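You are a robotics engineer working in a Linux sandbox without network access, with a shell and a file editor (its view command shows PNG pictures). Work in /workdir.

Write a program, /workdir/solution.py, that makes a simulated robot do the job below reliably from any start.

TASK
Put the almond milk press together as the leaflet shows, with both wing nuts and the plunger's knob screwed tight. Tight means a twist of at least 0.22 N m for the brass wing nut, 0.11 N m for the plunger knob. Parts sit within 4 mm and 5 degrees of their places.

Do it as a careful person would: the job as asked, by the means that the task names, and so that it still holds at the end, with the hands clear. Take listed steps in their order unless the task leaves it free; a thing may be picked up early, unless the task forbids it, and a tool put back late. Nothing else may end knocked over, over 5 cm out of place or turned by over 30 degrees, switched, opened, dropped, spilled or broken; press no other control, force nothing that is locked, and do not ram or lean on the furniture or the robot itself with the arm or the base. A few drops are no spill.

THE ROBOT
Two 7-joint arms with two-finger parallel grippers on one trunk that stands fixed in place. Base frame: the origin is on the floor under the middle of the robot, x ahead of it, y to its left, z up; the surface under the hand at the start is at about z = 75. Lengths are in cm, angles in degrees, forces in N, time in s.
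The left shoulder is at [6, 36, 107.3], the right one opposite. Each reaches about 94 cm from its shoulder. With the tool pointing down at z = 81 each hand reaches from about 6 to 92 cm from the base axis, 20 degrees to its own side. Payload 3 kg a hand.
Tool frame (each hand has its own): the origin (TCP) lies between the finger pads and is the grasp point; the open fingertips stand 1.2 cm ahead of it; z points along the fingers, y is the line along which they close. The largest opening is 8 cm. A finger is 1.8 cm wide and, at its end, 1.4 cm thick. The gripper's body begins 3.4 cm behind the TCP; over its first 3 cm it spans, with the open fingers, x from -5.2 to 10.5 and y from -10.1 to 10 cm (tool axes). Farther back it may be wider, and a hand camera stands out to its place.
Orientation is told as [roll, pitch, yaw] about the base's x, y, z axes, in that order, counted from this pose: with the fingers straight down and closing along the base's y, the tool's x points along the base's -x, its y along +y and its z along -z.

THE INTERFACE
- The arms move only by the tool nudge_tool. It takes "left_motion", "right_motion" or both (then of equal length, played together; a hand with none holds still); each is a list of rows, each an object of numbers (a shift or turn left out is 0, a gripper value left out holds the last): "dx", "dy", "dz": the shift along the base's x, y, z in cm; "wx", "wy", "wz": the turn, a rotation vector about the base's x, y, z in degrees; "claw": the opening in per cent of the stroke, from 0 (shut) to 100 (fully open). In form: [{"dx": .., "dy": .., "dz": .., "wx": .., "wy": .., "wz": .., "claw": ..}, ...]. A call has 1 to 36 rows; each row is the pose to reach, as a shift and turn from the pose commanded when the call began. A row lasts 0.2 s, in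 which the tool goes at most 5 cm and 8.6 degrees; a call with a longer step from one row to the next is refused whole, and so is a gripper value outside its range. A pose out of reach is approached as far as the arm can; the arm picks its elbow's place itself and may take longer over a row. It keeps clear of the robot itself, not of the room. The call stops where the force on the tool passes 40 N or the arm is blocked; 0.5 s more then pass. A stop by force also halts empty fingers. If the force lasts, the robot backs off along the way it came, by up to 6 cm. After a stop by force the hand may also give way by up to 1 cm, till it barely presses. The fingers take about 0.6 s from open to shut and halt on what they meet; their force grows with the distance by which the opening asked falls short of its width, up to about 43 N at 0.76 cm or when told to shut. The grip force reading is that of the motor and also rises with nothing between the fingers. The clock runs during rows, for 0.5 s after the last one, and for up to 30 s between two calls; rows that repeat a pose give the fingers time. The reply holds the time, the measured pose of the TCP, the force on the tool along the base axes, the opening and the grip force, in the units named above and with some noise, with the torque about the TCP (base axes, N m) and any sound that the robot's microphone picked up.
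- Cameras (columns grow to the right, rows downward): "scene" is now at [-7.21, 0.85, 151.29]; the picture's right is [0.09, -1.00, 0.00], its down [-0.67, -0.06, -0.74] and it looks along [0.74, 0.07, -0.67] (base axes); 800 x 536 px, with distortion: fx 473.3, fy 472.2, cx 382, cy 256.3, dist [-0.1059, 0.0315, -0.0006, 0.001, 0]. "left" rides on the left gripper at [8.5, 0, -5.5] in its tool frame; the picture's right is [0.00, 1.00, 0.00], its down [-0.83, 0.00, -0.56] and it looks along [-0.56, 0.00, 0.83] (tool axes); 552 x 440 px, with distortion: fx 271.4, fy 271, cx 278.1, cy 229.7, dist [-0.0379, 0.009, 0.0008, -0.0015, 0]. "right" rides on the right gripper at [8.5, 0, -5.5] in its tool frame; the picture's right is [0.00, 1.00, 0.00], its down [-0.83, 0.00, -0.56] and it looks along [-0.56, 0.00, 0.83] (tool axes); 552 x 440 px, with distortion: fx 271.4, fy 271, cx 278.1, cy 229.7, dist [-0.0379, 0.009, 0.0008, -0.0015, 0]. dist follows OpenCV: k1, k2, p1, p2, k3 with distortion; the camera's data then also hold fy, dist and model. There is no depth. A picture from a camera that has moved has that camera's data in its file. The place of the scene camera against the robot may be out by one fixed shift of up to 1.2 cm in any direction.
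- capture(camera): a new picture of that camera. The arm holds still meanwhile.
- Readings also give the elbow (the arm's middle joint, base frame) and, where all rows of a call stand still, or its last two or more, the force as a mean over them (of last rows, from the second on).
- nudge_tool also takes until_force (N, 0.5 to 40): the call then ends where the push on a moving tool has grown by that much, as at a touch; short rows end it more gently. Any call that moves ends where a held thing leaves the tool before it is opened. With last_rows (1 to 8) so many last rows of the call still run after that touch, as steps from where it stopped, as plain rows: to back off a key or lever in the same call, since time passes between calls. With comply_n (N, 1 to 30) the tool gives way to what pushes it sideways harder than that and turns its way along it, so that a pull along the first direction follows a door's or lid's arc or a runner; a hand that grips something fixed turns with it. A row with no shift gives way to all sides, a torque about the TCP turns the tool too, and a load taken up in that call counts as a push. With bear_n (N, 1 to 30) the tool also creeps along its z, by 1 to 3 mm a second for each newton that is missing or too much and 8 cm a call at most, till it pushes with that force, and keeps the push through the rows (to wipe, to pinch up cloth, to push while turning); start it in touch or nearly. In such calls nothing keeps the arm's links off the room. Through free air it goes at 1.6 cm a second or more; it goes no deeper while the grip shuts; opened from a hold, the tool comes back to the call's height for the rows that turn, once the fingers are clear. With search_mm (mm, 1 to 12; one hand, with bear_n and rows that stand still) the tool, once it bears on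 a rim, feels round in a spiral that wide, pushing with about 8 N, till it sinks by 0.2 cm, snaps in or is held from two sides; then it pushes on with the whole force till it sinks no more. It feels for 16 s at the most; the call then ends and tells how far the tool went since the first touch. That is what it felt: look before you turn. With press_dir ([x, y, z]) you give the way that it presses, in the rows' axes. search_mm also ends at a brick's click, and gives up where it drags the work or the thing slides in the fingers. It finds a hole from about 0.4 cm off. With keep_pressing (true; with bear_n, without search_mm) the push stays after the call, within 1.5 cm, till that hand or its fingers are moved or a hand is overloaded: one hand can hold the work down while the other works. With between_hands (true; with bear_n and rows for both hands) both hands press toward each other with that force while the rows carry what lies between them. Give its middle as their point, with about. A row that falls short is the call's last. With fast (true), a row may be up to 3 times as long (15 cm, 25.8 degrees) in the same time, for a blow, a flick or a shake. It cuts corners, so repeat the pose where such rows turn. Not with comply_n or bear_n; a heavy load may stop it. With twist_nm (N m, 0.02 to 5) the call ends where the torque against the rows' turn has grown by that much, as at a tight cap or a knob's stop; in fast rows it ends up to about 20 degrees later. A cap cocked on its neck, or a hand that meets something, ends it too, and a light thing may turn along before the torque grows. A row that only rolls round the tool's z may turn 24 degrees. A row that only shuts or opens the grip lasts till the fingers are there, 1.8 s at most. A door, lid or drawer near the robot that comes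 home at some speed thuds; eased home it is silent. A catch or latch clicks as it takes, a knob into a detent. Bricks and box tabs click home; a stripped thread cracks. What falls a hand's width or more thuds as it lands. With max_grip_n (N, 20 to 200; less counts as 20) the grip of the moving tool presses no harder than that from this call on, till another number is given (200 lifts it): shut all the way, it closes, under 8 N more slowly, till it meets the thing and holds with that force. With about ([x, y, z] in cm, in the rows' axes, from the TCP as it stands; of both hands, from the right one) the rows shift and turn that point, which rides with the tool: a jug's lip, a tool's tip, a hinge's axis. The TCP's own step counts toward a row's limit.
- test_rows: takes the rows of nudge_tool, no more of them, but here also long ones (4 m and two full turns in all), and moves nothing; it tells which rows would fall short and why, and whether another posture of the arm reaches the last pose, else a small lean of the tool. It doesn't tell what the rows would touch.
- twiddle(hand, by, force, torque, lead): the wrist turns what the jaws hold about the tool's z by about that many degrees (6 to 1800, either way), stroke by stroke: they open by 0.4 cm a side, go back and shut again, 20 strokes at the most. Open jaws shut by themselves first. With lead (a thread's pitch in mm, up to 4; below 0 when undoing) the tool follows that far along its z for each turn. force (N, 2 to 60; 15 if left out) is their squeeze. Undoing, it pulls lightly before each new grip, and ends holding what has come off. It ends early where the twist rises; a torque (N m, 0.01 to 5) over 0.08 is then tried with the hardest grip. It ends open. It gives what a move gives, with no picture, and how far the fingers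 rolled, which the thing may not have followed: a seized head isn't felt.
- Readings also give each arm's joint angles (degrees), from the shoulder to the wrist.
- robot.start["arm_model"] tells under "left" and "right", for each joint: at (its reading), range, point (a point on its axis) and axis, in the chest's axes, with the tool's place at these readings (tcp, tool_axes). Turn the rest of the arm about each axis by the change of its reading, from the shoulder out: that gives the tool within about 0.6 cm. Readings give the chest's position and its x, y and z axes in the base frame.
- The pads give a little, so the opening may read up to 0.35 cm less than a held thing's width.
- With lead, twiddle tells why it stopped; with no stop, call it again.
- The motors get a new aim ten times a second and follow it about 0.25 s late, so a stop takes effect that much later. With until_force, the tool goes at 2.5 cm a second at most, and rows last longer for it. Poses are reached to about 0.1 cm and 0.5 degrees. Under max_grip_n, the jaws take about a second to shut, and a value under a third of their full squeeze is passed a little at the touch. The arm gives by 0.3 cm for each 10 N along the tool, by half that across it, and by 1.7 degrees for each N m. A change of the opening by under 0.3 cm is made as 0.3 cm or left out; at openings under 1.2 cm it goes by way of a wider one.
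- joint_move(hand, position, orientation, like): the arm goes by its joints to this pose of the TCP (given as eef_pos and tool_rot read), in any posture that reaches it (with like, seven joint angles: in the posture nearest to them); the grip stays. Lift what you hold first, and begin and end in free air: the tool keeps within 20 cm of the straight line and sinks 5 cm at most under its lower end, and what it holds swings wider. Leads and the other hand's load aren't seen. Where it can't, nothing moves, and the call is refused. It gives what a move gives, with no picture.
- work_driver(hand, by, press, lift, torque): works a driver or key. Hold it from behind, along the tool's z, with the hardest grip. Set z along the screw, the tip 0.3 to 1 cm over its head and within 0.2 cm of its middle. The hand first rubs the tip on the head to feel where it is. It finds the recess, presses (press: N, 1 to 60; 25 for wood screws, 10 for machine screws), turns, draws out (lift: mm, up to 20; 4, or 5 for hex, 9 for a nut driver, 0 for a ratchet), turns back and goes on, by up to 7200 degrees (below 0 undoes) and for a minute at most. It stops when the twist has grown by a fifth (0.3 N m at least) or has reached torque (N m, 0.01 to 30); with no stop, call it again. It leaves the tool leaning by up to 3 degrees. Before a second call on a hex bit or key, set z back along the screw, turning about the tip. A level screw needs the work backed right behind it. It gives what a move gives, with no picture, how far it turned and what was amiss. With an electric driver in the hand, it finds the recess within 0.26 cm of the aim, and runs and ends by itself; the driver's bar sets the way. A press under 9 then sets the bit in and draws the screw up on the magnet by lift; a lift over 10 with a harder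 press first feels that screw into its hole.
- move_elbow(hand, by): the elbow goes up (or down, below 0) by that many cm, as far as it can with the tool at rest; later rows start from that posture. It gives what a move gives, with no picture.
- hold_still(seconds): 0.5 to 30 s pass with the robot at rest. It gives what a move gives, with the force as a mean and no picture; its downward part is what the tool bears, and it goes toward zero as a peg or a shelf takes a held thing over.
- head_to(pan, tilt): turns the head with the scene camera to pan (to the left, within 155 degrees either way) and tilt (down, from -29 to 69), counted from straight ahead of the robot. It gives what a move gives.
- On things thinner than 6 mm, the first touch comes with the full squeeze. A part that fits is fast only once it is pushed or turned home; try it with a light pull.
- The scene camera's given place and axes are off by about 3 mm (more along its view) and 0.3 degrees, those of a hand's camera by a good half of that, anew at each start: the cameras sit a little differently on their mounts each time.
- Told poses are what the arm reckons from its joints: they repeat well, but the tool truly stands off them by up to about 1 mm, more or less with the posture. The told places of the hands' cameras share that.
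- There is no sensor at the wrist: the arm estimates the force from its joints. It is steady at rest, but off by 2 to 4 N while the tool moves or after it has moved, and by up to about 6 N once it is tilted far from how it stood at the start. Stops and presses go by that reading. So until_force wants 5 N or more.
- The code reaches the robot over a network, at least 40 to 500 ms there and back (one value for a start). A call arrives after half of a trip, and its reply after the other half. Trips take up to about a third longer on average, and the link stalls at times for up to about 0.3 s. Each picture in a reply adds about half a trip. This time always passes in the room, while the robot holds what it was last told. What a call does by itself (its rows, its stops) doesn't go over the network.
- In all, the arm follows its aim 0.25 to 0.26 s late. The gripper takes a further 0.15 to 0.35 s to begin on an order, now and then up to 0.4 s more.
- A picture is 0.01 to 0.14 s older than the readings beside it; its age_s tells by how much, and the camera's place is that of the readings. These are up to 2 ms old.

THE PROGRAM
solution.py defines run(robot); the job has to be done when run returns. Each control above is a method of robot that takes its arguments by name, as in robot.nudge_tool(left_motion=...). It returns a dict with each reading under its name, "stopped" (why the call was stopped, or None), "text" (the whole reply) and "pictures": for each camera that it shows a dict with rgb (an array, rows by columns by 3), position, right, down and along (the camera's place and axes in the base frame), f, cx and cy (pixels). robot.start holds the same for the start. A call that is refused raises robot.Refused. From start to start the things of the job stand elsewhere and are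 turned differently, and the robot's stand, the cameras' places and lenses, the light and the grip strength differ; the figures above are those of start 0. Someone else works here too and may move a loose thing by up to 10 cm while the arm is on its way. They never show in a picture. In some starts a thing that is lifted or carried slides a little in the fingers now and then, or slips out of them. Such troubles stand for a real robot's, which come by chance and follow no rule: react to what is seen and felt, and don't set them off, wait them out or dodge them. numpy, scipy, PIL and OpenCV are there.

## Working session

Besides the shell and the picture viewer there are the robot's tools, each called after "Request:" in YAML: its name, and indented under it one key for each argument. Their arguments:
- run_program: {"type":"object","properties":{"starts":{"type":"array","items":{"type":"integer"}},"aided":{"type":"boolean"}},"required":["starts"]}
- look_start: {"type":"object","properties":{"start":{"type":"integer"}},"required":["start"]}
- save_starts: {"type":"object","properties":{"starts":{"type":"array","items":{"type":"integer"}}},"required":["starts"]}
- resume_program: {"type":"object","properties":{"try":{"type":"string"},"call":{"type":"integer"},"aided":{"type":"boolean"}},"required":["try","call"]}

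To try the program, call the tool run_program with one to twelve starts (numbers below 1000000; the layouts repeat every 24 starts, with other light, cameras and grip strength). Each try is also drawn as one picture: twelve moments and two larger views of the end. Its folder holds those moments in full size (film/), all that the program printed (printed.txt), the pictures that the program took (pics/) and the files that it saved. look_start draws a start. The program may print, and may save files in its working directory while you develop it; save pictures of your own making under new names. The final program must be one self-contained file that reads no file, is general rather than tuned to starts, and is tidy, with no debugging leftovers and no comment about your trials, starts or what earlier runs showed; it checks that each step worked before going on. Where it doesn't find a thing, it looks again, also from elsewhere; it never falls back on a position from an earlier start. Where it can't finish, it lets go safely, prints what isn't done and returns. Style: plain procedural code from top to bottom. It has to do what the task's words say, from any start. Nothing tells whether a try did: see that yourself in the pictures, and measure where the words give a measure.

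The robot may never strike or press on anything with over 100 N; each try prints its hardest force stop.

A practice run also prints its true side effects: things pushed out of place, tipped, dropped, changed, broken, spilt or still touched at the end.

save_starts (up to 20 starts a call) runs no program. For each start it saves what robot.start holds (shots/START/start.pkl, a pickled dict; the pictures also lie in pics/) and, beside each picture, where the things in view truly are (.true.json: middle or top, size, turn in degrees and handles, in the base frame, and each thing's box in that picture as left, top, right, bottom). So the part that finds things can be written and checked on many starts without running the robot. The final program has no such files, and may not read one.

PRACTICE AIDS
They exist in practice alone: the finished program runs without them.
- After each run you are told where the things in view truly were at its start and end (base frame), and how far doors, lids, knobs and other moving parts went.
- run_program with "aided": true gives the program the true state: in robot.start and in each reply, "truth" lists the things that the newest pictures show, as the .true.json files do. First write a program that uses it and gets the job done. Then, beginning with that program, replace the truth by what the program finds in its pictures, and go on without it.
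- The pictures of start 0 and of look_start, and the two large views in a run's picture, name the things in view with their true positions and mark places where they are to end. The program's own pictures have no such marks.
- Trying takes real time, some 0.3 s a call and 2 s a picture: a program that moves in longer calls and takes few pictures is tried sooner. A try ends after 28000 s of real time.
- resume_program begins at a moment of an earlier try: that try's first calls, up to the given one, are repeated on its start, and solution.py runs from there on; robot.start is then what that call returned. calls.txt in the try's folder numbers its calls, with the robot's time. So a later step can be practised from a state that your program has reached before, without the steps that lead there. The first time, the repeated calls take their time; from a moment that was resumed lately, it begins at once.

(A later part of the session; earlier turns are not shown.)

```bash
cd /workdir; cat src/50_plan.py src/60_track.py
```

```text
# ---------------------------------------------------------------- planning grasps and routes

SWEEP = (0, 1.2, 3, 5.5, 9, 13, 17)
PEEK = 4.0
DETOUR = 5.0


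def gaps_to_world(centres, radii, skip=()):
    """How far each ball is from the table, its ends, the row of things beside the leaflet and all known things."""
    radii = np.broadcast_to(radii, centres.shape[:-1])
    back, side, up = np.moveaxis(apply(inverse(WORLD["leaflet"]), centres), -1, 0)
    gaps = np.min([up, 70 - np.abs(side), np.maximum(3.5 - back, up - 13), 13 - back], 0) - radii
    for name, pose in WORLD.items():
        form = SHAPES[kind_of(name)]
        local = np.abs(apply(inverse(pose), centres) - form["middle"])
        near = (local - form["reach"]).max(-1) - radii < np.minimum(gaps, 3)
        if name not in skip and near.any():
            gaps[near] = np.minimum(gaps[near], distance_to(kind_of(name), pose, centres[near]) - radii[near])
    return gaps


def pose_costs(hand, poses, opening, rise, skip=()):
    """The cost of coming down to each tool pose from rise above it; infinite where it can't be done."""
    local = hand_balls(opening)
    costs, room = np.full(len(poses), np.inf), np.full(len(poses), 3.0)
    able = np.flatnonzero((poses[:, 2, :3] @ local[:, :3].T + poses[:, 2, 3:] - local[:, 3]).min(1) > TABLE + 0.05)
    effort = np.maximum(strain(hand, poses[able]), strain(hand, shift(z=rise) @ poses[able]))
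    slant = np.degrees(np.arccos(np.clip(-poses[able, 2, 2], -1, 1)))
    able, ease = able[effort < 1], (2 * effort ** 2 + (np.minimum(slant, 45) / 35) ** 2)[effort < 1]
    for height in SWEEP:
        gaps = gaps_to_world(*arm_balls(hand, shift(z=height) @ poses[able], opening), skip)
        room[able] = np.minimum(room[able], gaps[:, 2 * len(FINGER):].min(1))
        clear = (gaps[:, :2 * len(FINGER)].min(1) > 0.05) & (room[able] > 0.3)
        able, ease = able[clear], ease[clear]
    costs[able] = ease + 0.25 * (3 - room[able]) ** 2
    return costs


def grasps(point, closing, pointing, leans, cost=0.0, on_pad=(0, 0.35)):
    """Tool poses in a part's frame, leaning about the closing line, that have point at on_pad (x, z of the tool)."""
    found = []
    for side, lean in itertools.product((1, -1), leans):
        across, ahead = side * unit(np.array(closing, float)), unit(np.array(pointing, float))
        pose = pose_at(point, np.array([np.cross(across, ahead), across, ahead]).T) @ turn(Y, lean)
        found.append((pose @ shift(-on_pad[0], 0, -on_pad[1]), cost))
    return found


LEANS = (0, -12, 12, -24, 24, -36, 36)
WIDE_LEANS = LEANS + (-48, 48, -60, 60, -75, 75, -90, 90)
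ANY_LEAN = range(-180, 180, 6)
GRASPS = dict(
    bowl=grasps((5.41, 0, 3.8), (1, 0, -0.144), (-0.144, 0, -1), LEANS),
    stand=grasps((0, 0, 1.15), Y, -Z, LEANS[:3]) + grasps((0, 0, 1.55), Y, -Z, LEANS[:5], 1),
    disc=grasps((0, 0, 1.3), Y, -Z, LEANS[:1]) + grasps((0, 0, 1.5), Y, -Z, LEANS[1:]),
    cylinder=grasps((3.76, 0, 6.65), X, -Z, LEANS) + grasps((3.76, 0, 6.85), X, -Z, WIDE_LEANS[7:11], 3),
    plunger=grasps((0, 0, 14.3), Y, -Z, WIDE_LEANS) + grasps((0, 0, 9), Y, -Z, WIDE_LEANS[7:], 1, (0, 0.7)),
    sleeve=grasps((0, 0, 11.95), Y, -Z, WIDE_LEANS) + grasps((0, 0, 11.5), Y, -Z, WIDE_LEANS[7:], 1, (0, 0.75)),
    crossbar=grasps((3.7, 0, 1.1), Y, -Z, LEANS[:1]) + grasps((3.7, 0, 1.3), Y, -Z, LEANS[1:])
    + grasps((5.8, 0, 1.3), Y, -Z, LEANS, 1) + grasps((8, 0, 1.3), Y, -Z, LEANS, 3)
    + grasps((3.7, 0, 1.97), Y, -Z, LEANS[:1], 4),
    nut=[grasp for cost, on_pad in ((0, (0, 0.6)), (0.8, (0, 0.88)), (1.2, (0.4, 0.8)), (1.2, (-0.4, 0.8)))
         for grasp in grasps((0, 0, 1.6), X, -Z, ANY_LEAN, cost, on_pad)],
    knob=grasps((0, 0, 2.55), X, -Z, ANY_LEAN) + grasps((0, 0, 2.35), X, -Z, ANY_LEAN, 1, (0, 0.75)),
)

# Pinches about the middle of a lying nut, in level axes. They only serve to move it to a better place.
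PINCHES = [grasp for closing in circle(1, 0, 24)[:12] for on_pad in ((0, 0.6), (0.45, 0.8), (-0.45, 0.8), (0, 1.0), (0, 1.35))
           for grasp in grasps((0, 0, 0), closing, -Z, (0, -14, 14, -28, 28, -36, 36, -45, 45), 2, on_pad)]
OPENING = dict(bowl=2.4, stand=2.0, disc=3.0, cylinder=2.4, plunger=3.0, sleeve=3.6, crossbar=5.4, nut=5.0, knob=5.8)

# How far above its seat each part is held to line it up, and how far above it it is let go.
RISE = dict(bowl=1.0, stand=4.6, disc=1.6, cylinder=1.4, plunger=8.0, sleeve=16.3, crossbar=6.4, nut=1.2, knob=1.0)
EARLY = dict(sleeve=0.8)
ANY_TURN = np.array([turn(Z, angle) for angle in range(0, 360, 15)])
HALF_TURN = ANY_TURN[::12]


def look_alikes(kind):
    """The turns that leave a part looking the same."""
    if kind == "sleeve":
        return np.r_[ANY_TURN, shift(z=12.8) @ turn(X, 180) @ ANY_TURN]
    return HALF_TURN if kind in ("stand", "crossbar", "nut") else ANY_TURN


def levelled(kind, pose):
    """For a part on its side, the pose turned about its axis so that its x lies level."""
    if not 40 < tilt_of(pose) < 160 or kind in ("stand", "crossbar"):
        return pose
    across = unit(np.cross(Z, pose[:3, 2]))
    return pose_at(pose[:3, 3], np.array([across, np.cross(pose[:3, 2], across), pose[:3, 2]]).T)


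def sight_costs(tools, height):
    """The cost of the hand's camera seeing the spot under the tool, at a height, from low down or at its picture's edge."""
    cameras = tools @ CAMERA_MOUNT
    rays = unit(tools[..., :3, 3] * (1, 1, 0) + height * Z - cameras[..., :3, 3])
    aside = np.degrees(np.arccos(np.sum(rays * cameras[..., :3, 2], -1)))
    low = 35 + np.degrees(np.arcsin(rays[..., 2]))
    costs = (np.maximum(aside - 22, 0) / 5) ** 2 + (np.maximum(low, 0) / 10) ** 2
    return np.where(costs < 9, costs, np.inf)


def best_tool_poses(hand, name, goal, grips, near=None):
    """For each grip (a tool pose in the part's frame), its best place on the part at a goal, and the cost.

    A goal has the part's pose, the turns that may be given to it, the height to come down from, the cost of what is
    left to do, and whether it is final. With near, poses far from that tool pose cost more.
    """
    tools = goal["pose"] @ goal["turns"] @ grips[:, None]
    costs = goal["onward"] + (sight_costs(tools, goal["pose"][2, 3]) if goal["final"] else np.zeros(tools.shape[:2]))
    before, WORLD[name] = WORLD[name], goal["pose"]
    costs[np.isfinite(costs)] += pose_costs(hand, tools[np.isfinite(costs)], OPENING[kind_of(name)], goal["rise"])
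    WORLD[name] = before
    if near is not None:
        costs += 0.35 * np.linalg.norm(tools[..., :3, :3] - near[:3, :3], axis=(-2, -1))
    best = np.arange(len(grips)), costs.argmin(1)
    return tools[best], costs[best]


def resting_goal(pose, turns, onward=0.0):
    return dict(pose=pose, turns=turns, rise=PEEK, onward=onward, final=False)


def seat_goal(name, seat):
    kind = kind_of(name)
    return dict(pose=WORLD["press"] @ seat @ shift(z=EARLY.get(kind, 0)), rise=RISE[kind], onward=0.0, final=True,
                turns=HALF_TURN if kind == "crossbar" else ANY_TURN)


def goal_costs(hand, name, goal, grips):
    return best_tool_poses(hand, name, goal, grips)[1]


def grasp_table(options):
    return (np.array(column) for column in zip(*options))


def free_spots(name):
    """A few clear places on each board, those nearest to the robot first."""
    spots, radius = [], min(SHAPES[kind_of(name)]["reach"][:2].max(), 6)
    for board in [other for other in WORLD if kind_of(other) == "board"]:
        places = apply(WORLD[board], lattice((-8, 0, 8), (-8, 0, 8), (BOARD_TOP,)))
        places = places[gaps_to_world(places + 3.5 * Z, 0.0, [name]) > 2.4]
        clear = [place for place in places if all(np.min(distance_to(kind, pose, place + np.outer((0.5, 2), Z))) > radius + 2
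                                                  for kind, pose in things_near(place, 12, [name]))]
        spots += sorted(clear, key=lambda place: np.hypot(place[0] - 50, place[1]))[:2]
    return spots


def stopovers(name, seat):
    """Goals on the boards where a part can be set down, to be taken again by a grip that suits its seat."""
    kind, goals = kind_of(name), []
    grips, extra = grasp_table(GRASPS[kind])
    ways = dict(nut=[(90, 360)], knob=[(0, 0), (99, 360)], crossbar=[(0, 180)]).get(kind, [(0, 0)])
    if kind == "nut" and tilt_of(WORLD[name]) > 130:
        ways.append((122, 360))
    seated = {hand: goal_costs(hand, name, seat_goal(name, seat), grips) + extra for hand in HANDS}
    for spot, (tilt, period) in itertools.product(free_spots(name), ways):
        for heading in range(0, max(period, 1), 30):
            pose = pose_at(spot) @ lying(kind, turn(Z, heading) @ turn(X, tilt))
            goal = resting_goal(pose, look_alikes(kind), DETOUR)
            if stands_free(name, pose):
                useful = {hand: np.isfinite(seated[hand]) for hand in HANDS}
                onward = np.concatenate([goal_costs(hand, name, goal, grips[useful[hand]]) + seated[hand][useful[hand]]
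                                         for hand in HANDS])
                goals.append(dict(goal, pose=shift(z=0.6) @ pose, onward=onward.min(initial=np.inf)))
    return [goal for goal in goals if np.isfinite(goal["onward"])]


def centred_pinches(grips):
    """Centres grips on a nut between the two places that the pads touch; also gives the cost of these lying askew."""
    points = carried(inverse(grips), SHAPES["nut"]["edges"][::3, :3])
    askew = []
    for reach in (1.15, 0.9):
        on_pad = (np.abs(points[..., 0]) < reach - 0.25) & (np.abs(points[..., 2] - 0.2) < reach - 0.2)
        weights = np.exp(15 * np.multiply.outer((1, -1), points[..., 1])) * on_pad
        touches = np.einsum("sgp,gpa->sga", weights, points) / (weights.sum(2, keepdims=True) + 1e-30)
        askew.append(np.degrees(np.arccos(unit(touches[0] - touches[1])[:, 1])))
    costs = (np.max(askew, 0) / 12) ** 2
    # Squeezed nearly along its axis, a nut turns square to the pads by itself.
    costs = np.where((np.abs(grips[:, 2, 1]) > 0.94) & on_pad.any(1), np.minimum(costs, 2.5), costs)
    return grips @ np.array([shift(y=y) for y in touches.mean(0)[:, 1]]), np.where(costs < 9, costs, np.inf)


def ways_to_take(name, hand, pinch=False, near=None):
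    """The best grips (in the part's frame) on a part as it lies, their tool poses and their costs."""
    kind = kind_of(name)
    pose, turns = (WORLD[name], ANY_TURN[:1]) if pinch else (levelled(kind, WORLD[name]), look_alikes(kind))
    grips, extra = grasp_table(PINCHES if pinch else GRASPS[kind])
    if pinch:
        grips, risks = centred_pinches(inverse(pose) @ pose_at(middle_of(name)) @ turn(Z, heading_of(pose[:3, 0])) @ grips)
        extra = extra + risks
    tools, costs = best_tool_poses(hand, name, resting_goal(pose, turns), grips, near)
    able = np.argsort(costs + extra)[:min(60, np.isfinite(costs + extra).sum())]
    return grips[able], tools[able], (costs + extra)[able]


def best_pick(name, goals, near):
    """The cost, hand and tool pose of the best way to take a part to one of some goals, and the goals it serves."""
    choices, aside = [(np.inf, None, None, goals)], [goal for goal in goals if not goal["final"]]
    for hand, pinch in itertools.product(HANDS, (False, True) if aside and kind_of(name) == "nut" else (False,)):
        grips, tools, costs = ways_to_take(name, hand, pinch, near.get(hand))
        served = aside if pinch else goals
        if len(grips) and served:
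            costs = costs + np.min([goal_costs(hand, name, goal, grips) for goal in served], 0)
            choices.append((costs.min() + 0.6 * (hand not in near), hand, tools[costs.argmin()], served))
    return min(choices, key=lambda choice: choice[0])


def taking_cost(name):
    return min(ways_to_take(name, hand, pinch)[2].min(initial=np.inf)
               for hand in HANDS for pinch in {False, kind_of(name) == "nut"})


def stroke_middle(hand, place):
    """The tool pose, pointing down at a place, that leaves the wrist the most room to turn both ways."""
    poses = pose_at(place) @ np.array([turn(Z, heading) for heading in range(0, 360, 5)]) @ DOWN
    return poses[np.abs(posture(hand, poses)["roll"] + 45).argmin()]


def turning_hand(place):
    """The hand that reaches a place from above more easily, and its strain there."""
    arms = {hand: stroke_middle(hand, place)[None] for hand in HANDS}
    hand = min(HANDS, key=lambda hand: posture(hand, arms[hand])["span"][0])
    return hand, strain(hand, arms[hand])[0]


def within_reach(hand, poses):
    """The poses, drawn toward the shoulder as far as the arm needs."""
    poses = np.array(poses)
    for _ in range(3):
        arm = posture(hand, poses)
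        back = unit(((6, 36 * SIDE[hand], 0) - arm["wrist"]) * (1, 1, 0))
        poses[:, :3, 3] += back * np.maximum(arm["span"] - 71.3, 0)[:, None]
    return poses


def outline_points(kind):
    edges = SHAPES[kind]["edges"]
    return edges[np.linspace(0, len(edges) - 1, 120).astype(int), :3]


def at_height(pose, height):
    return shift(z=height - pose[2, 3]) @ pose


def route(hand, start, goal, opening, load=None):
    """A path up from start and across to above goal, and one down to it, with as much room as can be had.

    load is the name of a held part and its pose in the tool's frame.
    """
    cargo = apply(load[1], outline_points(kind_of(load[0]))) if load else np.zeros((0, 3))
    skip = [load[0]] if load else []
    points = np.vstack([hand_balls(opening)[:, :3], cargo])
    hang = max(pose[2, 3] - apply(pose, points)[:, 2].min() for pose in (start, goal))
    floor = max(start[2, 3], goal[2, 3])
    heights = sorted({max(floor, TABLE + height + hang) for height in (0, 10, 16, 22, 26, 31)})
    if np.linalg.norm(goal[:2, 3] - start[:2, 3]) > 12:
        heights = [height for height in heights if height - hang > TABLE + 20] + heights[::-1]
    best = (-np.inf, None, None)
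    for back, height, wind in itertools.product((0, 12, 24), heights, (0, 1, -1)):
        corners = [start, at_height(start, height), at_height(goal, height), goal]
        if back:
            corners[2:2] = [shift(-back) @ corners[1], shift(-back) @ corners[2]]
        legs = [line_between(a, b, 3.8, 7.5, wind * (index == len(corners) // 2 - 1)) + [b]
                for index, (a, b) in enumerate(zip(corners, corners[1:]))]
        path = within_reach(hand, [start] + sum(legs, []))
        if np.abs(np.diff(posture(hand, path)["roll"])).max() > 90:
            continue
        room = gaps_to_world(*arm_balls(hand, path, opening), skip).min(1)
        if load:
            room = np.minimum(room, gaps_to_world(carried(path, cargo), 0.0, skip).min(1))
        # Straight above its ends the path needs no more room than was asked of the ends themselves.
        aside = np.min([np.linalg.norm(path[:, :2, 3] - end[:2, 3], axis=1)
                        + [np.linalg.norm(turn_between(end, pose)) / 8 for pose in path] for end in (start, goal)], 0)
        spare = np.min(room - np.minimum(aside - 0.5, 2.5)) - 3 * max(0, strain(hand, path).max() - 1.1)
        if spare > best[0]:
            best = (spare, list(path[1:-len(legs[-1])]), list(path[-len(legs[-1]):]))
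        if spare >= 0:
            break
    return best


# ---------------------------------------------------------------- keeping track of things

PARTS = ("bowl", "stand", "disc", "cylinder", "plunger", "sleeve 1", "sleeve 2", "crossbar", "nut 1", "nut 2", "knob")
SEARCH_ORDER = ("press", "leaflet", "board 1", "board 2", "sleeve 1", "sleeve 2", "crossbar", "bowl", "cylinder",
                "plunger", "stand", "disc", "knob", "nut 1", "nut 2")
SURVEY_HEIGHT = 108.0
SURVEY_STOPS = ((52, 42, -14), (72, 42, -14), (72, 14, -42), (52, 14, -42))
PARKED = {hand: shift(40, 46 * SIDE[hand], 110) @ DOWN for hand in HANDS}

# A fit counts from the score SEEN on, and is beyond doubt from SURE on.
SEEN, SURE = 0.3, 0.45


class Stuck(Exception):
    """The job can't go on."""


def holds_something(hand):
    return opening_of(hand) > 0.15


def cross_over(robot, hand, goal, opening=None):
    """Takes the hand to above a goal; gives the path down to it, or None if it didn't get there."""
    other = HANDS[hand == "left"]
    if goal is not PARKED[hand] and not is_near(tool_pose(other), PARKED[other], 5, 20):
        travel(robot, other, PARKED[other])
    load = (LOAD["name"], LOAD["grip"]) if LOAD.get("hand") == hand else None
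    spare, across, down = route(hand, tool_pose(hand), goal, opening or opening_of(hand), load)
    if spare < -2 or follow(robot, hand, across, opening):
        return None
    return line_between(tool_pose(hand), down[-1]) if is_near(tool_pose(hand), across[-1], 4, 15) else None


def travel(robot, hand, goal, opening=None):
    down = cross_over(robot, hand, goal, opening)
    return down is not None and not follow(robot, hand, down)


def survey(robot, offset=(0, 0)):
    """Pictures of the whole table, from both hands."""
    views = []
    for x, *sides in SURVEY_STOPS:
        targets = [shift(x + offset[0], y + offset[1], SURVEY_HEIGHT) @ DOWN for y in sides]
        offsets = [offset_between(tool_pose(hand), target) for hand, target in zip(HANDS, targets)]
        count = int(np.max(np.linalg.norm(np.reshape(offsets, (2, 2, 3)), axis=2) / (4.5, 8))) + 1
        command(robot, "nudge_tool", **{hand + "_motion": [row_of(offset * (row + 1) / count) for row in range(count)]
                                        for hand, offset in zip(HANDS, offsets)})
        views += [look(robot, hand) for hand in HANDS]
    return views


def search_area(name):
    if name == "press":
        return (45, -32), (92, 32)
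    press = WORLD["press"][:3, 3]
    if kind_of(name) == "board":
        return around(press + (0, 30 if name == "board 1" else -30, 0), 12)
    return around(press + (20, 0, 0), 12) if name == "leaflet" else around(press - (2, 0, 0), (24, 68))


def find_everything(robot, views):
    for offset in ((0, 0), (6, 5), (-6, -5)):
        views = views + survey(robot, offset)
        for name in SEARCH_ORDER:
            if name not in WORLD and (name == "press" or "press" in WORLD):
                pose, score = find(name, views, search_area(name), fallen=any(offset))
                if score > SEEN - 0.05:
                    WORLD[name] = pose
        if len(WORLD) == len(SEARCH_ORDER):
            return
    raise Stuck("could not find: " + ", ".join(name for name in SEARCH_ORDER if name not in WORLD))


def note(name, pose):
    """Notes where a thing is. As all look the same after half a turn, it is kept the way round that it was."""
    WORLD[name] = pose @ turn(Z, 180 * (pose[:3, 0] @ WORLD[name][:3, 0] < 0))


def look_from_above(robot, hand, place, height):
    """A view of a place from a height, or None if the hand can't get there."""
    target = within_reach(hand, [shift(place[0] - 6, place[1], height) @ DOWN])[0]
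    return look(robot, hand) if travel(robot, hand, target) else None


def search(robot, name):
    """Finds a thing that isn't where it was: first nearby, then on the whole table."""
    last = middle_of(name)
    hand = LOAD.get("hand", HANDS[int(last[1] < 0)])
    WORLD[name] = shift(z=0 if name == "press" else -50) @ WORLD[name]
    height = SURVEY_HEIGHT + 8 * bool(LOAD)
    views = [view for side in (-9, 9) if (view := look_from_above(robot, hand, last + side * Y, height))]
    best = find(name, views, around(last, 17), fallen=True) if views else (None, 0.0)
    if best[1] < SURE and not LOAD:
        for hand in HANDS:
            travel(robot, hand, PARKED[hand])
        best = best_of([best, find(name, survey(robot), search_area(name), fallen=True)])
    if best[1] < SEEN:
        raise Stuck(f"the {name} is lost")
    note(name, best[0])


def is_shown(name, view):
    """Whether a view shows enough of a thing to judge it by."""
    kind, eye = kind_of(name), view["pose"][:3, 3]
    if np.linalg.norm(middle_of(name) - eye) > (36 if kind == "nut" else 48):
        return False
    shown = seen_edges(kind, WORLD[name], view, things_near(middle_of(name), 48, [name]))
    return len(shown) > (0.2 if name == "press" else 0.6) * len(seen_edges(kind, WORLD[name], view, masked=False))


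def notice_changes(view, skip=()):
    """Follows the things that a view shows to have been moved; gives their names."""
    moved = []
    for name in ("press", *PARTS):
        if name in WORLD and name not in skip and is_shown(name, view):
            if fit_at_rest(name, WORLD[name], [view])[1] < SEEN:
                pose, score = find(name, [view], around(middle_of(name), 12))
                if score > SURE:
                    note(name, pose)
                    moved.append(name)
    return moved


def locate(name, views):
    """Measures a loose part in near views; tells whether they show it."""
    best = fit_at_rest(name, WORLD[name], views)
    for fallen in (False, True):
        if best[1] < SURE or kind_of(name) == "nut":
            found = find(name, views, around(middle_of(name), 2.5), fallen)
            best = found if found[1] > best[1] + 0.05 * fallen else best
    if best[1] < SURE:
        found = find(name, views[-1:], around(middle_of(name), 12), fallen=True)
        best = found if found[1] > max(SURE, best[1] + 0.1) else best
    if best[1] > SURE - 0.08:
        note(name, best[0])
    return best[1] > SURE - 0.08


def locate_press(view):
    """Measures the press in a view, also if it has been pushed a little; tells whether the view agrees."""
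    others = things_near(middle_of("press"), 15, ["press"])
    if len(seen_edges("press", WORLD["press"], view, others)) < 100:
        return True
    pose, score = fit_at_rest("press", WORLD["press"], [view])
    if score < SEEN:
        pushed = [turned_about(shift(x, y) @ WORLD["press"], turn(Z, angle), middle_of("press") + (x, y, 0))
                  for x, y, angle in lattice((-1, 0, 1), (-1, 0, 1), (-6, 0, 6))]
        found = best_of([fit("press", start, [view], (), (14, 9, 5, 2), (1, 1, 0.003, 0.02, 0.02, 5)) for start in pushed])
        found = fit_at_rest("press", found[0], [view])
        pose, score = found if found[1] > score + 0.12 else (pose, score)
    if score > SEEN:
        note("press", pose)
    return score > SEEN


def measure_load(view):
    """Measures how the part sits in the fingers; tells whether the view shows it."""
    name, tool, slack = LOAD["name"], view["tool"], (0.3, 0.3, 0.3, 5, 5, 5)
    pose, score = fit_among(name, tool @ LOAD["grip"], [view], slack, (8, 5, 3, 2, 1.5))
    if score < 0.6:
        starts = [tool @ shift(x, 0, z) @ turn(Y, angle) @ LOAD["grip"] for x, z in ((0, 0), (0, 0.7), (0.5, 0), (-0.5, 0))
                  for angle in (0, 6, -6, 15, -15, 28, -28)]
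        if kind_of(name) == "nut" and opening_of(LOAD["hand"]) < 3:
            starts += [tool @ shift(x, -LOAD["grip"][1, 3], z) @ LOAD["grip"] @ turn(Z, angle)
                       for x, z, angle in lattice((-0.4, 0, 0.4), (-1, -0.5, 0), range(30, 151, 15))]
        slid = best_of([fit_among(name, start, [view], slack, (12, 8, 5, 3, 1.5)) for start in starts[1:]])
        pose, score = slid if slid[1] > score + 0.05 else (pose, score)
    if score > SEEN:
        LOAD["grip"] = inverse(tool) @ pose
    WORLD[name] = tool @ LOAD["grip"]
    return score > SEEN
```

```bash
cd /workdir; cat src/70_job.py src/90_run.py; cat dev/trace.py dev/an.sh dev/tr.sh dev/mk.sh
```

```text
# ---------------------------------------------------------------- taking parts and putting them in

# The height over the table at which each part comes to rest; for nuts and knob, before they are screwed on.
SEAT_HEIGHT = dict(bowl=2.2, stand=2.6, disc=3.8, cylinder=4.0, plunger=4.0, sleeve=2.2, crossbar=15.0, nut=17.35, knob=20.4)
ROD_TOP = 20.75

# How far above that height a part may seem to stop and still be down; where it catches it stops higher.
STOPS_SHORT = dict(disc=0.3, cylinder=0.3, sleeve=6.0, nut=0.33, knob=0.25)
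SITS_IN = dict(disc="stand", cylinder="stand", plunger="cylinder", knob="crossbar")

# The parts that are built in, with their poses in the frame of the press.
BUILT = {}


def seat_of(name):
    """A part's place in the frame of the press. Of two alike, the one further left takes the left post."""
    kind = kind_of(name)
    if kind not in ("sleeve", "nut"):
        return shift(*BUILT.get(SITS_IN.get(kind), np.eye(4))[:2, 3], SEAT_HEIGHT[kind])
    twin = kind + (" 2" if name.endswith("1") else " 1")
    side = -BUILT[twin][0, 3] if twin in BUILT else (WORLD[name][1, 3] - WORLD[twin][1, 3]) * WORLD["press"][1, 0]
    return shift(np.copysign(POST_X, side), 0, SEAT_HEIGHT[kind])


def look_closely(robot, name):
    """Measures a part from above, from two sides."""
    place, hand = middle_of(name), HANDS[int(middle_of(name)[1] < 0)]
    views = [view for side in (-6, 6) if (view := look_from_above(robot, hand, place + side * Y, TABLE + 24))]
    if not views or not locate(name, views):
        search(robot, name)


def get_ready(robot, name, seat, aside):
    """Brings an open hand over a part and measures the part; gives the hand, its grasp and the goals that this serves."""
    near, spare_goals, measured, plan = {}, None, False, None
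    for _ in range(8):
        goals = [] if aside else [seat_goal(name, seat)]
        cost, hand, tool, served = best_pick(name, goals, near)
        if cost > DETOUR + 4:
            spare_goals = stopovers(name, seat) if spare_goals is None else spare_goals
            cost, hand, tool, served = best_pick(name, goals + spare_goals, near)
        if measured and hand in near and is_near(tool_pose(hand), shift(z=PEEK) @ tool, 2, 15):
            return hand, tool, served
        if measured and is_near(plan["part"], WORLD[name], 0.3, 6):
            return plan["hand"], shift(*(middle_of(name) - middle_of(name, plan["part"]))) @ plan["tool"], plan["served"]
        measured = False
        if hand is None:
            look_closely(robot, name)
            continue
        near, plan = {hand: shift(z=PEEK) @ tool}, dict(hand=hand, tool=tool, served=served, part=WORLD[name])
        down = cross_over(robot, hand, near[hand], OPENING[kind_of(name)])
        if down is None:
            continue
        views = [look(robot, hand)]
        if notice_changes(views[0]):
            spare_goals = None
            continue
        if len(down) > 1:
            if follow(robot, hand, down):
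                continue
            views.append(look(robot, hand))
        measured = locate(name, views if kind_of(name) in SCREWED else views[-1:])
        if not measured:
            search(robot, name)
    raise Stuck(f"found no way to take the {name}")


def level_nut(robot, hand, name, tool):
    """Presses on both wings of a nut that lies with one wing down, as the fingers would miss that one."""
    tip = apply(tool, (-0.9 * np.clip(8 * tool[2, 0], -1, 1), 0, 1.2))
    set_jaws(robot, hand, FORK)
    if move_exactly(robot, hand, shift(*(apply(WORLD[name], 0.7 * Z) - tip + 2.2 * Z)) @ tool):
        feel_down(robot, hand, 2.1, 0.2)
        WORLD[name] = levelled("nut", WORLD[name])
    rise(robot, hand, tool[2, 3] + PEEK - tool_pose(hand)[2, 3])


def take(robot, name, seat, aside):
    """Picks a part up; gives the goals that its grip serves, or None if the grasp failed."""
    kind = kind_of(name)
    hand, tool, goals = get_ready(robot, name, seat, aside)
    wings = WORLD[name][:3, 0]
    if kind == "nut" and abs(tilt_of(WORLD[name]) - 90) < 15 and abs(wings[2]) > 0.13 and abs(wings @ tool[:3, 1]) > 0.9:
        level_nut(robot, hand, name, tool)
        hand, tool, goals = get_ready(robot, name, seat, aside)
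    if not move_exactly(robot, hand, shift(z=1.0 + 0.6 * PEEK) @ tool):
        return None
    if feel_down(robot, hand, 1.0 + 0.6 * PEEK, 0.4) > 0.4:
        rise(robot, hand, PEEK)
        return None
    set_jaws(robot, hand, 0)
    if not holds_something(hand):
        set_jaws(robot, hand, OPENING[kind])
        rise(robot, hand, PEEK)
        return None
    if kind == "sleeve" and tilt_of(WORLD[name]) < 10:
        WORLD["peg " + name] = WORLD[name]
    LOAD.update(name=name, hand=hand, grip=inverse(tool_pose(hand)) @ WORLD[name])
    rise(robot, hand, PEEK, 0.8)
    if holds_something(hand) and not measure_load(look(robot, hand)) and kind in SCREWED:
        return stopovers(name, seat)
    return goals


def still_held():
    """Whether the part is still in the fingers; if not, it is taken to be under where it was last."""
    if LOAD and not holds_something(LOAD["hand"]):
        WORLD[LOAD["name"]] = tool_pose(LOAD["hand"]) @ LOAD["grip"]
        LOAD.clear()
    return bool(LOAD)


def let_go(robot):
    name, hand = LOAD["name"], LOAD["hand"]
    WORLD[name] = tool_pose(hand) @ LOAD["grip"]
    LOAD.clear()
    set_jaws(robot, hand, OPENING[kind_of(name)])
    rise(robot, hand, PEEK)


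def best_goal(goals):
    """Of some goals, the one that suits the grip best, and the tool pose there; or None."""
    name, hand, choices = LOAD["name"], LOAD["hand"], [(np.inf, None, None)]
    for goal in goals:
        raised = dict(goal, pose=shift(z=0 if goal["final"] else 0.8) @ goal["pose"])
        tools, costs = best_tool_poses(hand, name, raised, inverse(LOAD["grip"])[None])
        choices.append((costs[0], goal, tools[0]))
    return min(choices, key=lambda choice: choice[0])[1:]


def set_aside(robot, tool):
    """Sets the held part down on a board."""
    hand = LOAD["hand"]
    if travel(robot, hand, shift(z=1.5) @ tool) and still_held():
        feel_down(robot, hand, 3.4, 0.2)
        let_go(robot)


def put_down(robot):
    """Sets the held part down on a free spot, just as it is held."""
    name, hand = LOAD["name"], LOAD["hand"]
    for spot in free_spots(name)[:1]:
        way = (spot - middle_of(name, tool_pose(hand) @ LOAD["grip"])) * (1, 1, 0)
        travel(robot, hand, shift(*way) @ tool_pose(hand))
    feel_down(robot, hand, tool_pose(hand)[2, 3] - TABLE, 0.5)
    let_go(robot)


def tool_for(seat):
    """The tool pose, nearest to the present one, that has the held part in its seat, or on the rod if that was measured."""
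    if "rod" in LOAD:
        seat = pose_at(LOAD["rod"] + seat[2, 3] * Z)
    part = tool_pose(LOAD["hand"]) @ LOAD["grip"]
    place = WORLD["press"] @ seat @ shift(z=EARLY.get(kind_of(LOAD["name"]), 0))
    if LOAD["name"] == "crossbar":
        axes = place @ turn(Z, 180 * (part[:3, 0] @ place[:3, 0] < 0))
    else:
        axes = aligning(part[:3, 2], Z) @ part
    return pose_at(place[:3, 3], axes[:3, :3]) @ inverse(LOAD["grip"])


def measure_rod(view):
    """Notes where the tip of the plunger's rod stands in the frame of the press."""
    expected = WORLD["press"] @ shift(*BUILT.get("crossbar", BUILT["plunger"])[:2, 3], ROD_TOP)
    load = [(kind_of(LOAD["name"]), WORLD[LOAD["name"]])]
    pose, score = fit("tip", expected, [view], load, (5, 3, 2, 1.5), (0.2, 0.2, 0.003, 0.02, 0.02, 0.02))
    LOAD["rod"] = apply(inverse(WORLD["press"]), (pose if score > SURE else expected)[:3, 3]) * (1, 1, 0)


def hover(robot, seat, tool):
    """Brings the held part over its seat, looking at both from high up first; tells whether it got there."""
    name, hand = LOAD["name"], LOAD["hand"]
    above = shift(z=RISE[kind_of(name)]) @ tool
    # The crossbar would hide the press from the camera, so it stops beside it.
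    beside = 8 * np.copysign(1, -tool[0, 1]) * tool[:3, 1] * (name == "crossbar")
    down = cross_over(robot, hand, shift(*(beside + 2 * Z)) @ above)
    if down is None or not still_held():
        return False
    view = look(robot, hand)
    measure_load(view)
    if notice_changes(view, [name]):
        return False
    if not locate_press(view):
        search(robot, "press")
        return False
    if name in ("crossbar", "knob"):
        measure_rod(view)
    target = shift(z=RISE[kind_of(name)]) @ tool_for(seat)
    if not is_near(target, above, 1.5, 8):
        return False
    stopped = follow(robot, hand, line_between(tool_pose(hand), shift(z=0.8) @ target, 2.0))
    return not stopped and feel_down(robot, hand, 0.8) < 0.3 and still_held()


def line_up(robot, seat):
    """Lines the hovering part up by sight; tells whether that worked."""
    name, hand = LOAD["name"], LOAD["hand"]
    for _ in range(3):
        view = look(robot, hand)
        if not measure_load(view):
            return False
        if name != "crossbar":
            locate_press(view)
        target = shift(z=RISE[kind_of(name)]) @ tool_for(seat)
        if not move_exactly(robot, hand, target):
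            return False
        if is_near(view["tool"], target, 0.5, 3):
            return True
    return False


def insert(robot, seat):
    """Lowers the lined-up part, feeling for the way in where it catches; tells whether it is to be let go."""
    name, hand = LOAD["name"], LOAD["hand"]
    kind, start = kind_of(name), tool_pose(hand)
    floor = start[2, 3] - RISE[kind]
    # The crossbar takes the rod first, and then draws it over till the posts line up too.
    if name == "crossbar" and feel_down(robot, hand, 2.8) < 0.2:
        LOAD.pop("rod")
        move(robot, hand, at_height(tool_for(seat), tool_pose(hand)[2, 3]), 0.2)
    for searches_left in range(3 if name == "crossbar" else 1, -1, -1):
        feel_down(robot, hand, tool_pose(hand)[2, 3] - floor + 0.4, 0.3 if RISE[kind] < 5 else 0.45)
        short = tool_pose(hand)[2, 3] - floor
        if short > (0.1 if kind in SCREWED else STOPS_SHORT.get(kind, 0.5)):
            short = feel_down(robot, hand, short + 0.5, *(0.1, 15) if short < 0.9 else (0.3, 10)) - 0.5
        if short < STOPS_SHORT.get(kind, 0.5) or not holds_something(hand):
            return True
        if searches_left:
            command(robot, "nudge_tool", **{hand + "_motion": [{"dx": 0}] * 3}, bear_n=10, search_mm=3, press_dir=[0, 0, -1])
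    # A part that won't come off again is better let go and looked at than pulled.
    return bool(move(robot, hand, at_height(tool_pose(hand), start[2, 3] + 1), 0.4, until_force=9))


def check_seated(robot, hand, name, seat):
    """Looks at a part that was just let go; tells whether it sits in its place."""
    view = look(robot, hand)
    locate_press(view)
    upright = pose_at(apply(WORLD["press"], seat[:3, 3]), (aligning(WORLD[name][:3, 2], Z) @ WORLD[name])[:3, :3])
    pose, score = best_of([fit_among(name, start, [view], (0.5, 0.5, 0.02, 3, 3, 10), (6, 4, 2.5, 1.5))
                           for start in (upright, at_height(pose_at(WORLD[name][:3, 3], upright[:3, :3]), upright[2, 3]))])
    if score < (SEEN if kind_of(name) == "disc" else SURE):
        perched = best_of([fit_among(name, shift(z=0.5) @ upright @ turn(Z, heading) @ turn(X, tilt), [view],
                                     (0.5, 0.5, 0.3, 8, 8, 20), (8, 5, 3, 1.5))
                           for tilt in (0, 10) for heading in range(0, 360, 45)])
        pose, score = perched if perched[1] > score + 0.1 else (pose, score)
    WORLD[name] = pose
    off = np.linalg.norm(pose[:3, 3] - apply(WORLD["press"], seat[:3, 3]))
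    return score > SEEN and off < 0.4 and tilt_of(pose) < (10 if kind_of(name) in SCREWED else 4)


def carry(robot, name, seat, aside=False):
    """Takes a part once, to its seat or else to a board; tells whether it is seated."""
    goals = take(robot, name, seat, aside)
    hand = LOAD.get("hand")
    for attempt in range(7):
        if not still_held():
            break
        goal, tool = best_goal([seat_goal(name, seat) if goal["final"] else goal for goal in goals])
        if goal is None and not any(goal["final"] for goal in goals):
            break
        if goal is None or attempt == 4:
            goals = stopovers(name, seat)
        elif not goal["final"]:
            set_aside(robot, tool)
            if not LOAD:
                return False
        elif hover(robot, seat, tool) and line_up(robot, seat) and insert(robot, seat):
            let_go(robot)
            return check_seated(robot, hand, name, seat)
    if still_held():
        put_down(robot)
    if goals is not None:
        search(robot, name)
    return False


def join_to_press(name, seat):
    """From now on the part is looked for, and steered round, as a piece of the press."""
    local = inverse(WORLD["press"]) @ WORLD.pop(name)
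    offset = np.clip(local[:2, 3] - seat[:2, 3], -0.3, 0.3) * (kind_of(name) not in ("sleeve", "crossbar", "nut", "knob"))
    BUILT[name] = shift(*offset) @ seat @ turn(Z, heading_of(local[:3, 0]) * (name != "crossbar"))
    SHAPES["press"] = joined(SHAPES["press"], SHAPES[kind_of(name)], BUILT[name])


def build_in(robot, name):
    kind, seat = kind_of(name), seat_of(name)
    for _ in range(12):
        if carry(robot, name, seat) and (kind not in SCREWED or screw_on(robot, name, seat)):
            join_to_press(name, shift(z=-SCREWED.get(kind, 0)) @ seat)
            return
    raise Stuck(f"the {name} would not go into its place")


def clear_ahead(robot):
    """Moves small parts away that would be hard to reach beside the finished press."""
    for name in [name for name in ("nut 1", "nut 2", "knob") if name in WORLD]:
        if np.linalg.norm(middle_of(name)[:2] - WORLD["press"][:2, 3]) > 22:
            continue
        cost_now, world, press = taking_cost(name), dict(WORLD), SHAPES["press"]
        for other in PARTS[:PARTS.index("crossbar") + 1]:
            if other in world:
                sides = (-POST_X, POST_X) if kind_of(other) == "sleeve" else (0,)
                for x in sides:
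                    SHAPES["press"] = joined(SHAPES["press"], SHAPES[kind_of(other)], shift(x, 0, SEAT_HEIGHT[kind_of(other)]))
                del WORLD[other]
        cost_then = taking_cost(name)
        WORLD.update(world)
        SHAPES["press"] = press
        if cost_then > max(cost_now + 1.5, 5):
            carry(robot, name, seat_of(name), aside=True)


def cost_of_site(press):
    """The cost of building with the base at a pose: for turning the nuts and the knob, and for taking the parts near it."""
    before, others = WORLD["press"], [name for name in WORLD if name != "press"]
    points = np.vstack([apply(WORLD[name], SHAPES[kind_of(name)]["edges"][::3, :3]) for name in others])
    if distance_to("press", press, points).min() < min(distance_to("press", before, points).min(), 1.2):
        return np.inf
    WORLD["press"] = press
    taking = sum(min(taking_cost(name), 15) for name in PARTS if np.linalg.norm(middle_of(name)[:2] - before[:2, 3]) < 20)
    WORLD["press"] = before
    turning = max(turning_hand(place)[1] for place in apply(press, [(POST_X, 0, 23), (-POST_X, 0, 23), (0, 0, 27)]))
    return taking + 30 * max(turning - 0.7, 0)


def make_room(robot):
    """Slides the base a little by its posts, if the hands could not do their work where it stands."""
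    if cost_of_site(WORLD["press"]) < 4:
        return
    ways = [way for way in lattice((0, -2, -3, -4), (0, -1.5, 1.5, -3, 3), (0,)) if np.linalg.norm(way) < 4.3]
    way = min(ways, key=lambda way: cost_of_site(shift(*way) @ WORLD["press"]) + 0.2 * np.linalg.norm(way) + 4 * way.any())
    wanted = shift(*way) @ WORLD["press"]
    for x in (POST_X, -POST_X) if way.any() else ():
        top = (x, 0, POST_TOP - 1.8)
        hand = turning_hand(apply(WORLD["press"], top))[0]
        tools = pose_at(apply(WORLD["press"], top)) @ np.array([grip for grip, _ in grasps((0, 0, 0), X, -Z, LEANS)])
        costs = pose_costs(hand, tools, 3.0, PEEK)
        tool = tools[costs.argmin()]
        if np.isinf(costs.min()) or not travel(robot, hand, shift(z=PEEK) @ tool, 3.0) or not locate_press(look(robot, hand)):
            continue
        if move_exactly(robot, hand, shift(*(apply(WORLD["press"], top) - apply(tool, 0.35 * Z))) @ shift(z=PEEK) @ tool):
            if feel_down(robot, hand, PEEK, 0.5) < 0.4:
                set_jaws(robot, hand, 0)
                drawn = apply(wanted, top) - apply(WORLD["press"], top)
                move(robot, hand, shift(*drawn) @ tool_pose(hand), 0.3, until_force=25)
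                WORLD["press"] = shift(*drawn / 2) @ WORLD["press"]
            set_jaws(robot, hand, 3.0)
            rise(robot, hand, 2 * PEEK)
            pose, score = find("press", [look(robot, hand)], around(middle_of("press"), 5))
            note("press", pose) if score > SURE else search(robot, "press")


# ---------------------------------------------------------------- the job

def wake_up(robot):
    """Measures the hands' cameras; gives the views of the start."""
    for table in (WORLD, BUILT, LOAD):
        table.clear()
    SHAPES["press"] = SHAPES["base"]
    READING.update(robot.start)
    views = []
    for hand in HANDS:
        picture = robot.start["pictures"][hand]
        calibrate_hand_camera(hand, picture)
        views.append(hand_view(hand, picture, opening_of(hand)))
        READING_BIAS[hand] = [offset_between(read_pose(hand), views[-1]["tool"])]
    return views


def clear_hands(robot):
    """Sets down what is still held, and takes both hands away from the table."""
    if still_held():
        put_down(robot)
    for hand in HANDS if "leaflet" in WORLD else ():
        if not is_near(tool_pose(hand), PARKED[hand], 5, 20):
            travel(robot, hand, PARKED[hand])


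def run(robot):
    try:
        find_everything(robot, wake_up(robot))
        make_room(robot)
        for name in PARTS:
            if name in PARTS[:PARTS.index("crossbar") + 1]:
                clear_ahead(robot)
            build_in(robot, name)
        print("The press is put together.")
    except (Stuck, robot.Refused) as reason:
        print(f"Stopped: {reason}. Not done: {', '.join(name for name in PARTS if name not in BUILT)}.")
    clear_hands(robot)


# ================================================================ practice tracing (not part of the final program)
import pickle, time, traceback
np.set_printoptions(suppress=True, precision=2, linewidth=200)
TR = dict(calls=0, truth=[], looks=[], states=[], depth=0, out=[])
TRUE = {'press base':'press','milk bowl':'bowl','white sieve stand':'stand','sieve disc':'disc','perforated cylinder':'cylinder','plunger':'plunger','walnut crossbar':'crossbar','black spacer sleeve':'sleeve','plunger knob':'knob','brass wing nut':'nut'}
def say(*a):
    line='%4d %6.1f %s'%(TR['calls'], READING.get('time_s',0), ' '*TR['depth'])+' '.join(str(x) for x in a)
    with open('trace.txt','a') as f: f.write(line+'\n')
def err(name):
    if name not in WORLD: return ''
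    k=kind_of(name); c=apply(WORLD[name],SHAPES['base' if k=='press' else k]['middle'])
    ts=[t for t in TR['truth'] if TRUE.get(t['name'])==k]
    s='%s@%s t%.0f'%(name,c.round(1),tilt_of(WORLD[name]))
    if ts:
        t=min(ts,key=lambda t:np.linalg.norm(c-t['centre'])); s+=' e%s T%d'%((c-t['centre']).round(2),t['tilt'])
    return s
_command=command
def command(robot,name,**a):
    r=_command(robot,name,**a); TR['calls']+=1+('left the tool' in (r['stopped'] or ''))
    h='left' if 'left_motion' in a else 'right'
    sounds=[l for l in r['text'].split('\n') if any(w in l for w in ('sound','heard','thud','crack','click'))]
    if (r['stopped'] and ('until_force' not in a or 'grown' not in r['stopped'])) or sounds or 'search_mm' in a:
        say('  !',h,{k:v for k,v in a.items() if 'motion' not in k},(r['stopped'] or '')[:150],sounds,'F',r[h+'_ft_force'],'z',r[h+'_eef_pos'][2])
    return r
def look(robot,hand):
    r=robot.capture(camera=hand); TR['calls']+=1; picture=r['pictures'][hand]
    view=hand_view(hand,picture,opening_of(hand)); READING_BIAS[hand].append(offset_between(read_pose(hand),view['tool']))
    TR['truth']=r.get('truth') or []
    TR['looks'].append(dict(call=TR['calls'],hand=hand,pic={k:v for k,v in picture.items() if k!='rgb'},opening=opening_of(hand),truth=TR['truth'],world=dict(WORLD),built=dict(BUILT),load=dict(LOAD),tag=traceback.extract_stack(limit=2)[0].name))
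    return view
def traced(name,show):
    f=globals()[name]
    def g(*a,**k):
        TR['depth']+=1
        try: r=f(*a,**k)
        finally: TR['depth']-=1
        s=show(r,*a,**k)
        if s is not None: say(name,s)
        return r
    globals()[name]=g
def tool_text(h,T): 
    p=posture(h,T[None]); return '%s %s slant %.0f span %.0f swing %.0f bend %.0f roll %.0f'%(h,T[:3,3].round(1),180-tilt_of(T),p['span'][0],p['swing'][0],p['bend'][0],p['roll'][0])
def keep(r,*a,**k): TR['score']=r[1]
_best_of=best_of
def best_of(results):
    r=_best_of(results); TR['score']=r[1]; return r
traced('fit_among',keep); traced('fit_at_rest',keep)
sc=lambda: 's%.2f'%TR.get('score',0)
traced('find',lambda r,n,v,area,fallen=False: '%s s%.2f %s t%s'%(n,r[1],middle_of(n,r[0]).round(1),round(tilt_of(r[0]))) if r[0] is not None else n+' none')
traced('locate',lambda r,n,v: '%s %s %s'%(r,sc(),err(n)))
traced('locate_press',lambda r,v: '%s %s %s yaw %.1f'%(r,sc(),err('press'),heading_of(WORLD['press'][:3,0])))
traced('measure_load',lambda r,v: '%s %s w%.2f %s grip %s'%(r,sc(),opening_of(LOAD['hand']),err(LOAD['name']),np.r_[apply(LOAD['grip'],SHAPES[kind_of(LOAD['name'])]['middle']),LOAD['grip'][:3,2]].round(2)))
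traced('measure_rod',lambda r,v: LOAD['rod'].round(2))
traced('notice_changes',lambda r,*a: r or None)
traced('best_pick',lambda r,n,g,near: '%s cost %.1f %s goals %d'%(n,r[0],tool_text(r[1],r[2]) if r[1] else '-',len(r[3])))
traced('best_goal',lambda r,g: 'final %s %s'%(r[0]['final'],tool_text(LOAD['hand'],r[1])) if r[0] else 'none')
traced('route',lambda r,h,*a: 'spare %.1f'%r[0] if r[0]<0 else None)
traced('cross_over',lambda r,robot,h,goal,*a: 'FAILED at %s for %s'%(tool_text(h,tool_pose(h)),tool_text(h,goal)) if r is None else None)
traced('move_exactly',lambda r,robot,h,T: None if r else 'FAILED %s'%offset_between(tool_pose(h),T))
traced('feel_down',lambda r,robot,h,d,*a: 'of %.2f short %.2f F%s %s'%(d,r,READING[h+'_ft_force'],'stop' if READING['stopped'] else '') if READING['stopped'] or d>5 else None)
traced('check_seated',lambda r,robot,h,n,seat: '%s %s %s off %s'%(r,sc(),err(n),(inverse(WORLD['press']@seat)@WORLD[n])[:3,3].round(2)))
traced('measure_on_press',lambda r,robot,h,n,seat: '%s %s %s z %.2f'%(r,sc(),err(n),WORLD[n][2,3]))
traced('set_jaws',lambda r,robot,h,o: '%.1f w %.2f z %.2f Fz %.1f'%(o,r,tool_pose(h)[2,3],READING[h+'_ft_force'][2]) if tool_pose(h)[2,3]>95 and 'knob' not in BUILT else None)
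traced('roll',lambda r,robot,h,angle,*a,**k: '%.0f %s Mz %.2f g %.1f w %.2f Fz %.1f z %.2f'%(angle,'STOP' if r else '',twist_of(h),READING[h+'_gripper_force'],opening_of(h),READING[h+'_ft_force'][2],tool_pose(h)[2,3]) if angle<0 else None)
for n in ('take','hover','line_up','insert','set_aside','put_down','level_nut','search','pull_nut_tight','screw_on','make_room'):
    traced(n,lambda r,*a,n=n: ('-> %s'%(r if n!='take' else r is not None)) if n not in('take','hover','line_up') or not r else None)
_build_in=build_in
def dump(): pickle.dump(dict(looks=TR['looks'],states=TR['states'],fix=CAMERA_FIX,cast=COLOUR_CAST),open('trace.pkl','wb'))
def checkpoint(tag): TR['states'].append(dict(tag=tag,call=TR['calls'],world=dict(WORLD),built=dict(BUILT),bias={h:list(READING_BIAS[h][-6:]) for h in HANDS})); dump()
def build_in(robot,name):
    say('=====',name); checkpoint(name); _build_in(robot,name)
_screw_on=screw_on
def screw_on(robot,name,seat):
    checkpoint('screw '+name); return _screw_on(robot,name,seat)
_run=run
def run(robot):
    try:
        if 'RESUME' not in globals() or robot.start['time_s']<1: return _run(robot)
        s,fix,cast=pickle.loads(RESUME); READING.update(robot.start); CAMERA_FIX.update(fix); COLOUR_CAST.update(cast); READING_BIAS.update(s['bias']); WORLD.update(s['world']); BUILT.update(s['built']); TR['calls']=s['call']
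        SHAPES['press']=SHAPES['base']; WORLD['press'][2,3]=75
        for n,p in BUILT.items(): SHAPES['press']=joined(SHAPES['press'],SHAPES[kind_of(n)],p)
        if 'trial' in globals(): return trial(robot)
        for name in PARTS:
            if name not in BUILT: build_in(robot,name)
        clear_hands(robot)
    except Stuck as e:
        say('STUCK',e); clear_hands(robot)
    except Exception:
        say(traceback.format_exc()); raise
    finally: dump()
#!/bin/bash
# an.sh run: the unusual lines of a trace
./tr.sh $1 ${2:-0} ${3:-99999} 999 | python3 -c "
import sys,re
for l in sys.stdin:
    l=l.rstrip(); keep=any(w in l for w in ('False','FAILED','!','none','inf','STUCK','Trace','search','notice','aside','put_down','level_nut','route','File','Error'))
    if 'twist_nm' in l: keep=False
    m=re.search(r' s(0\.\d\d) ',l)
    if m and float(m.group(1))<0.36 and 'find' not in l: keep=True
    m=re.search(r' e\[([^\]]*)\]',l)
    if m and max(abs(float(x)) for x in m.group(1).split())>0.3: keep=True
    if '=====' in l: print(l.split()[0]+':'+l.split('=====')[1].replace(' ',''),end=' ')
    elif keep: print('\n'+l[:150],end=' ')
print()
"
#!/bin/bash
# tr.sh run from-call to-call
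awk -v a=${2:-0} -v b=${3:-99999} '$1>=a && $1<=b' /workdir/runs/$1/trace.txt | grep -v "changed by as much as was asked" | sed 's/; the commanded pose[^[]*//; s/  */ /g; s/\[ /[/g; s/ \]/]/g' | cut -c1-${4:-170}
#!/bin/bash
# mk.sh RUN TAG [files]: builds a trial that resumes at RUN's checkpoint TAG; prints the call number
run=$1; tag=$2; shift; shift
/workdir/dev/build.sh /workdir/dev/trace.py "$@"
python3 - "$run" "$tag" <<'P'
import glob,pickle,sys
d=sorted(glob.glob('/workdir/runs/'+sys.argv[1]))[-1]; T=pickle.load(open(d+'/trace.pkl','rb'))
s=[s for s in T['states'] if s['tag']==sys.argv[2]][0]
open('/workdir/solution.py','a').write('RESUME='+repr(pickle.dumps((s,T['fix'],T['cast'])))+'\n'); print(d,'call',s['call'])
P
```

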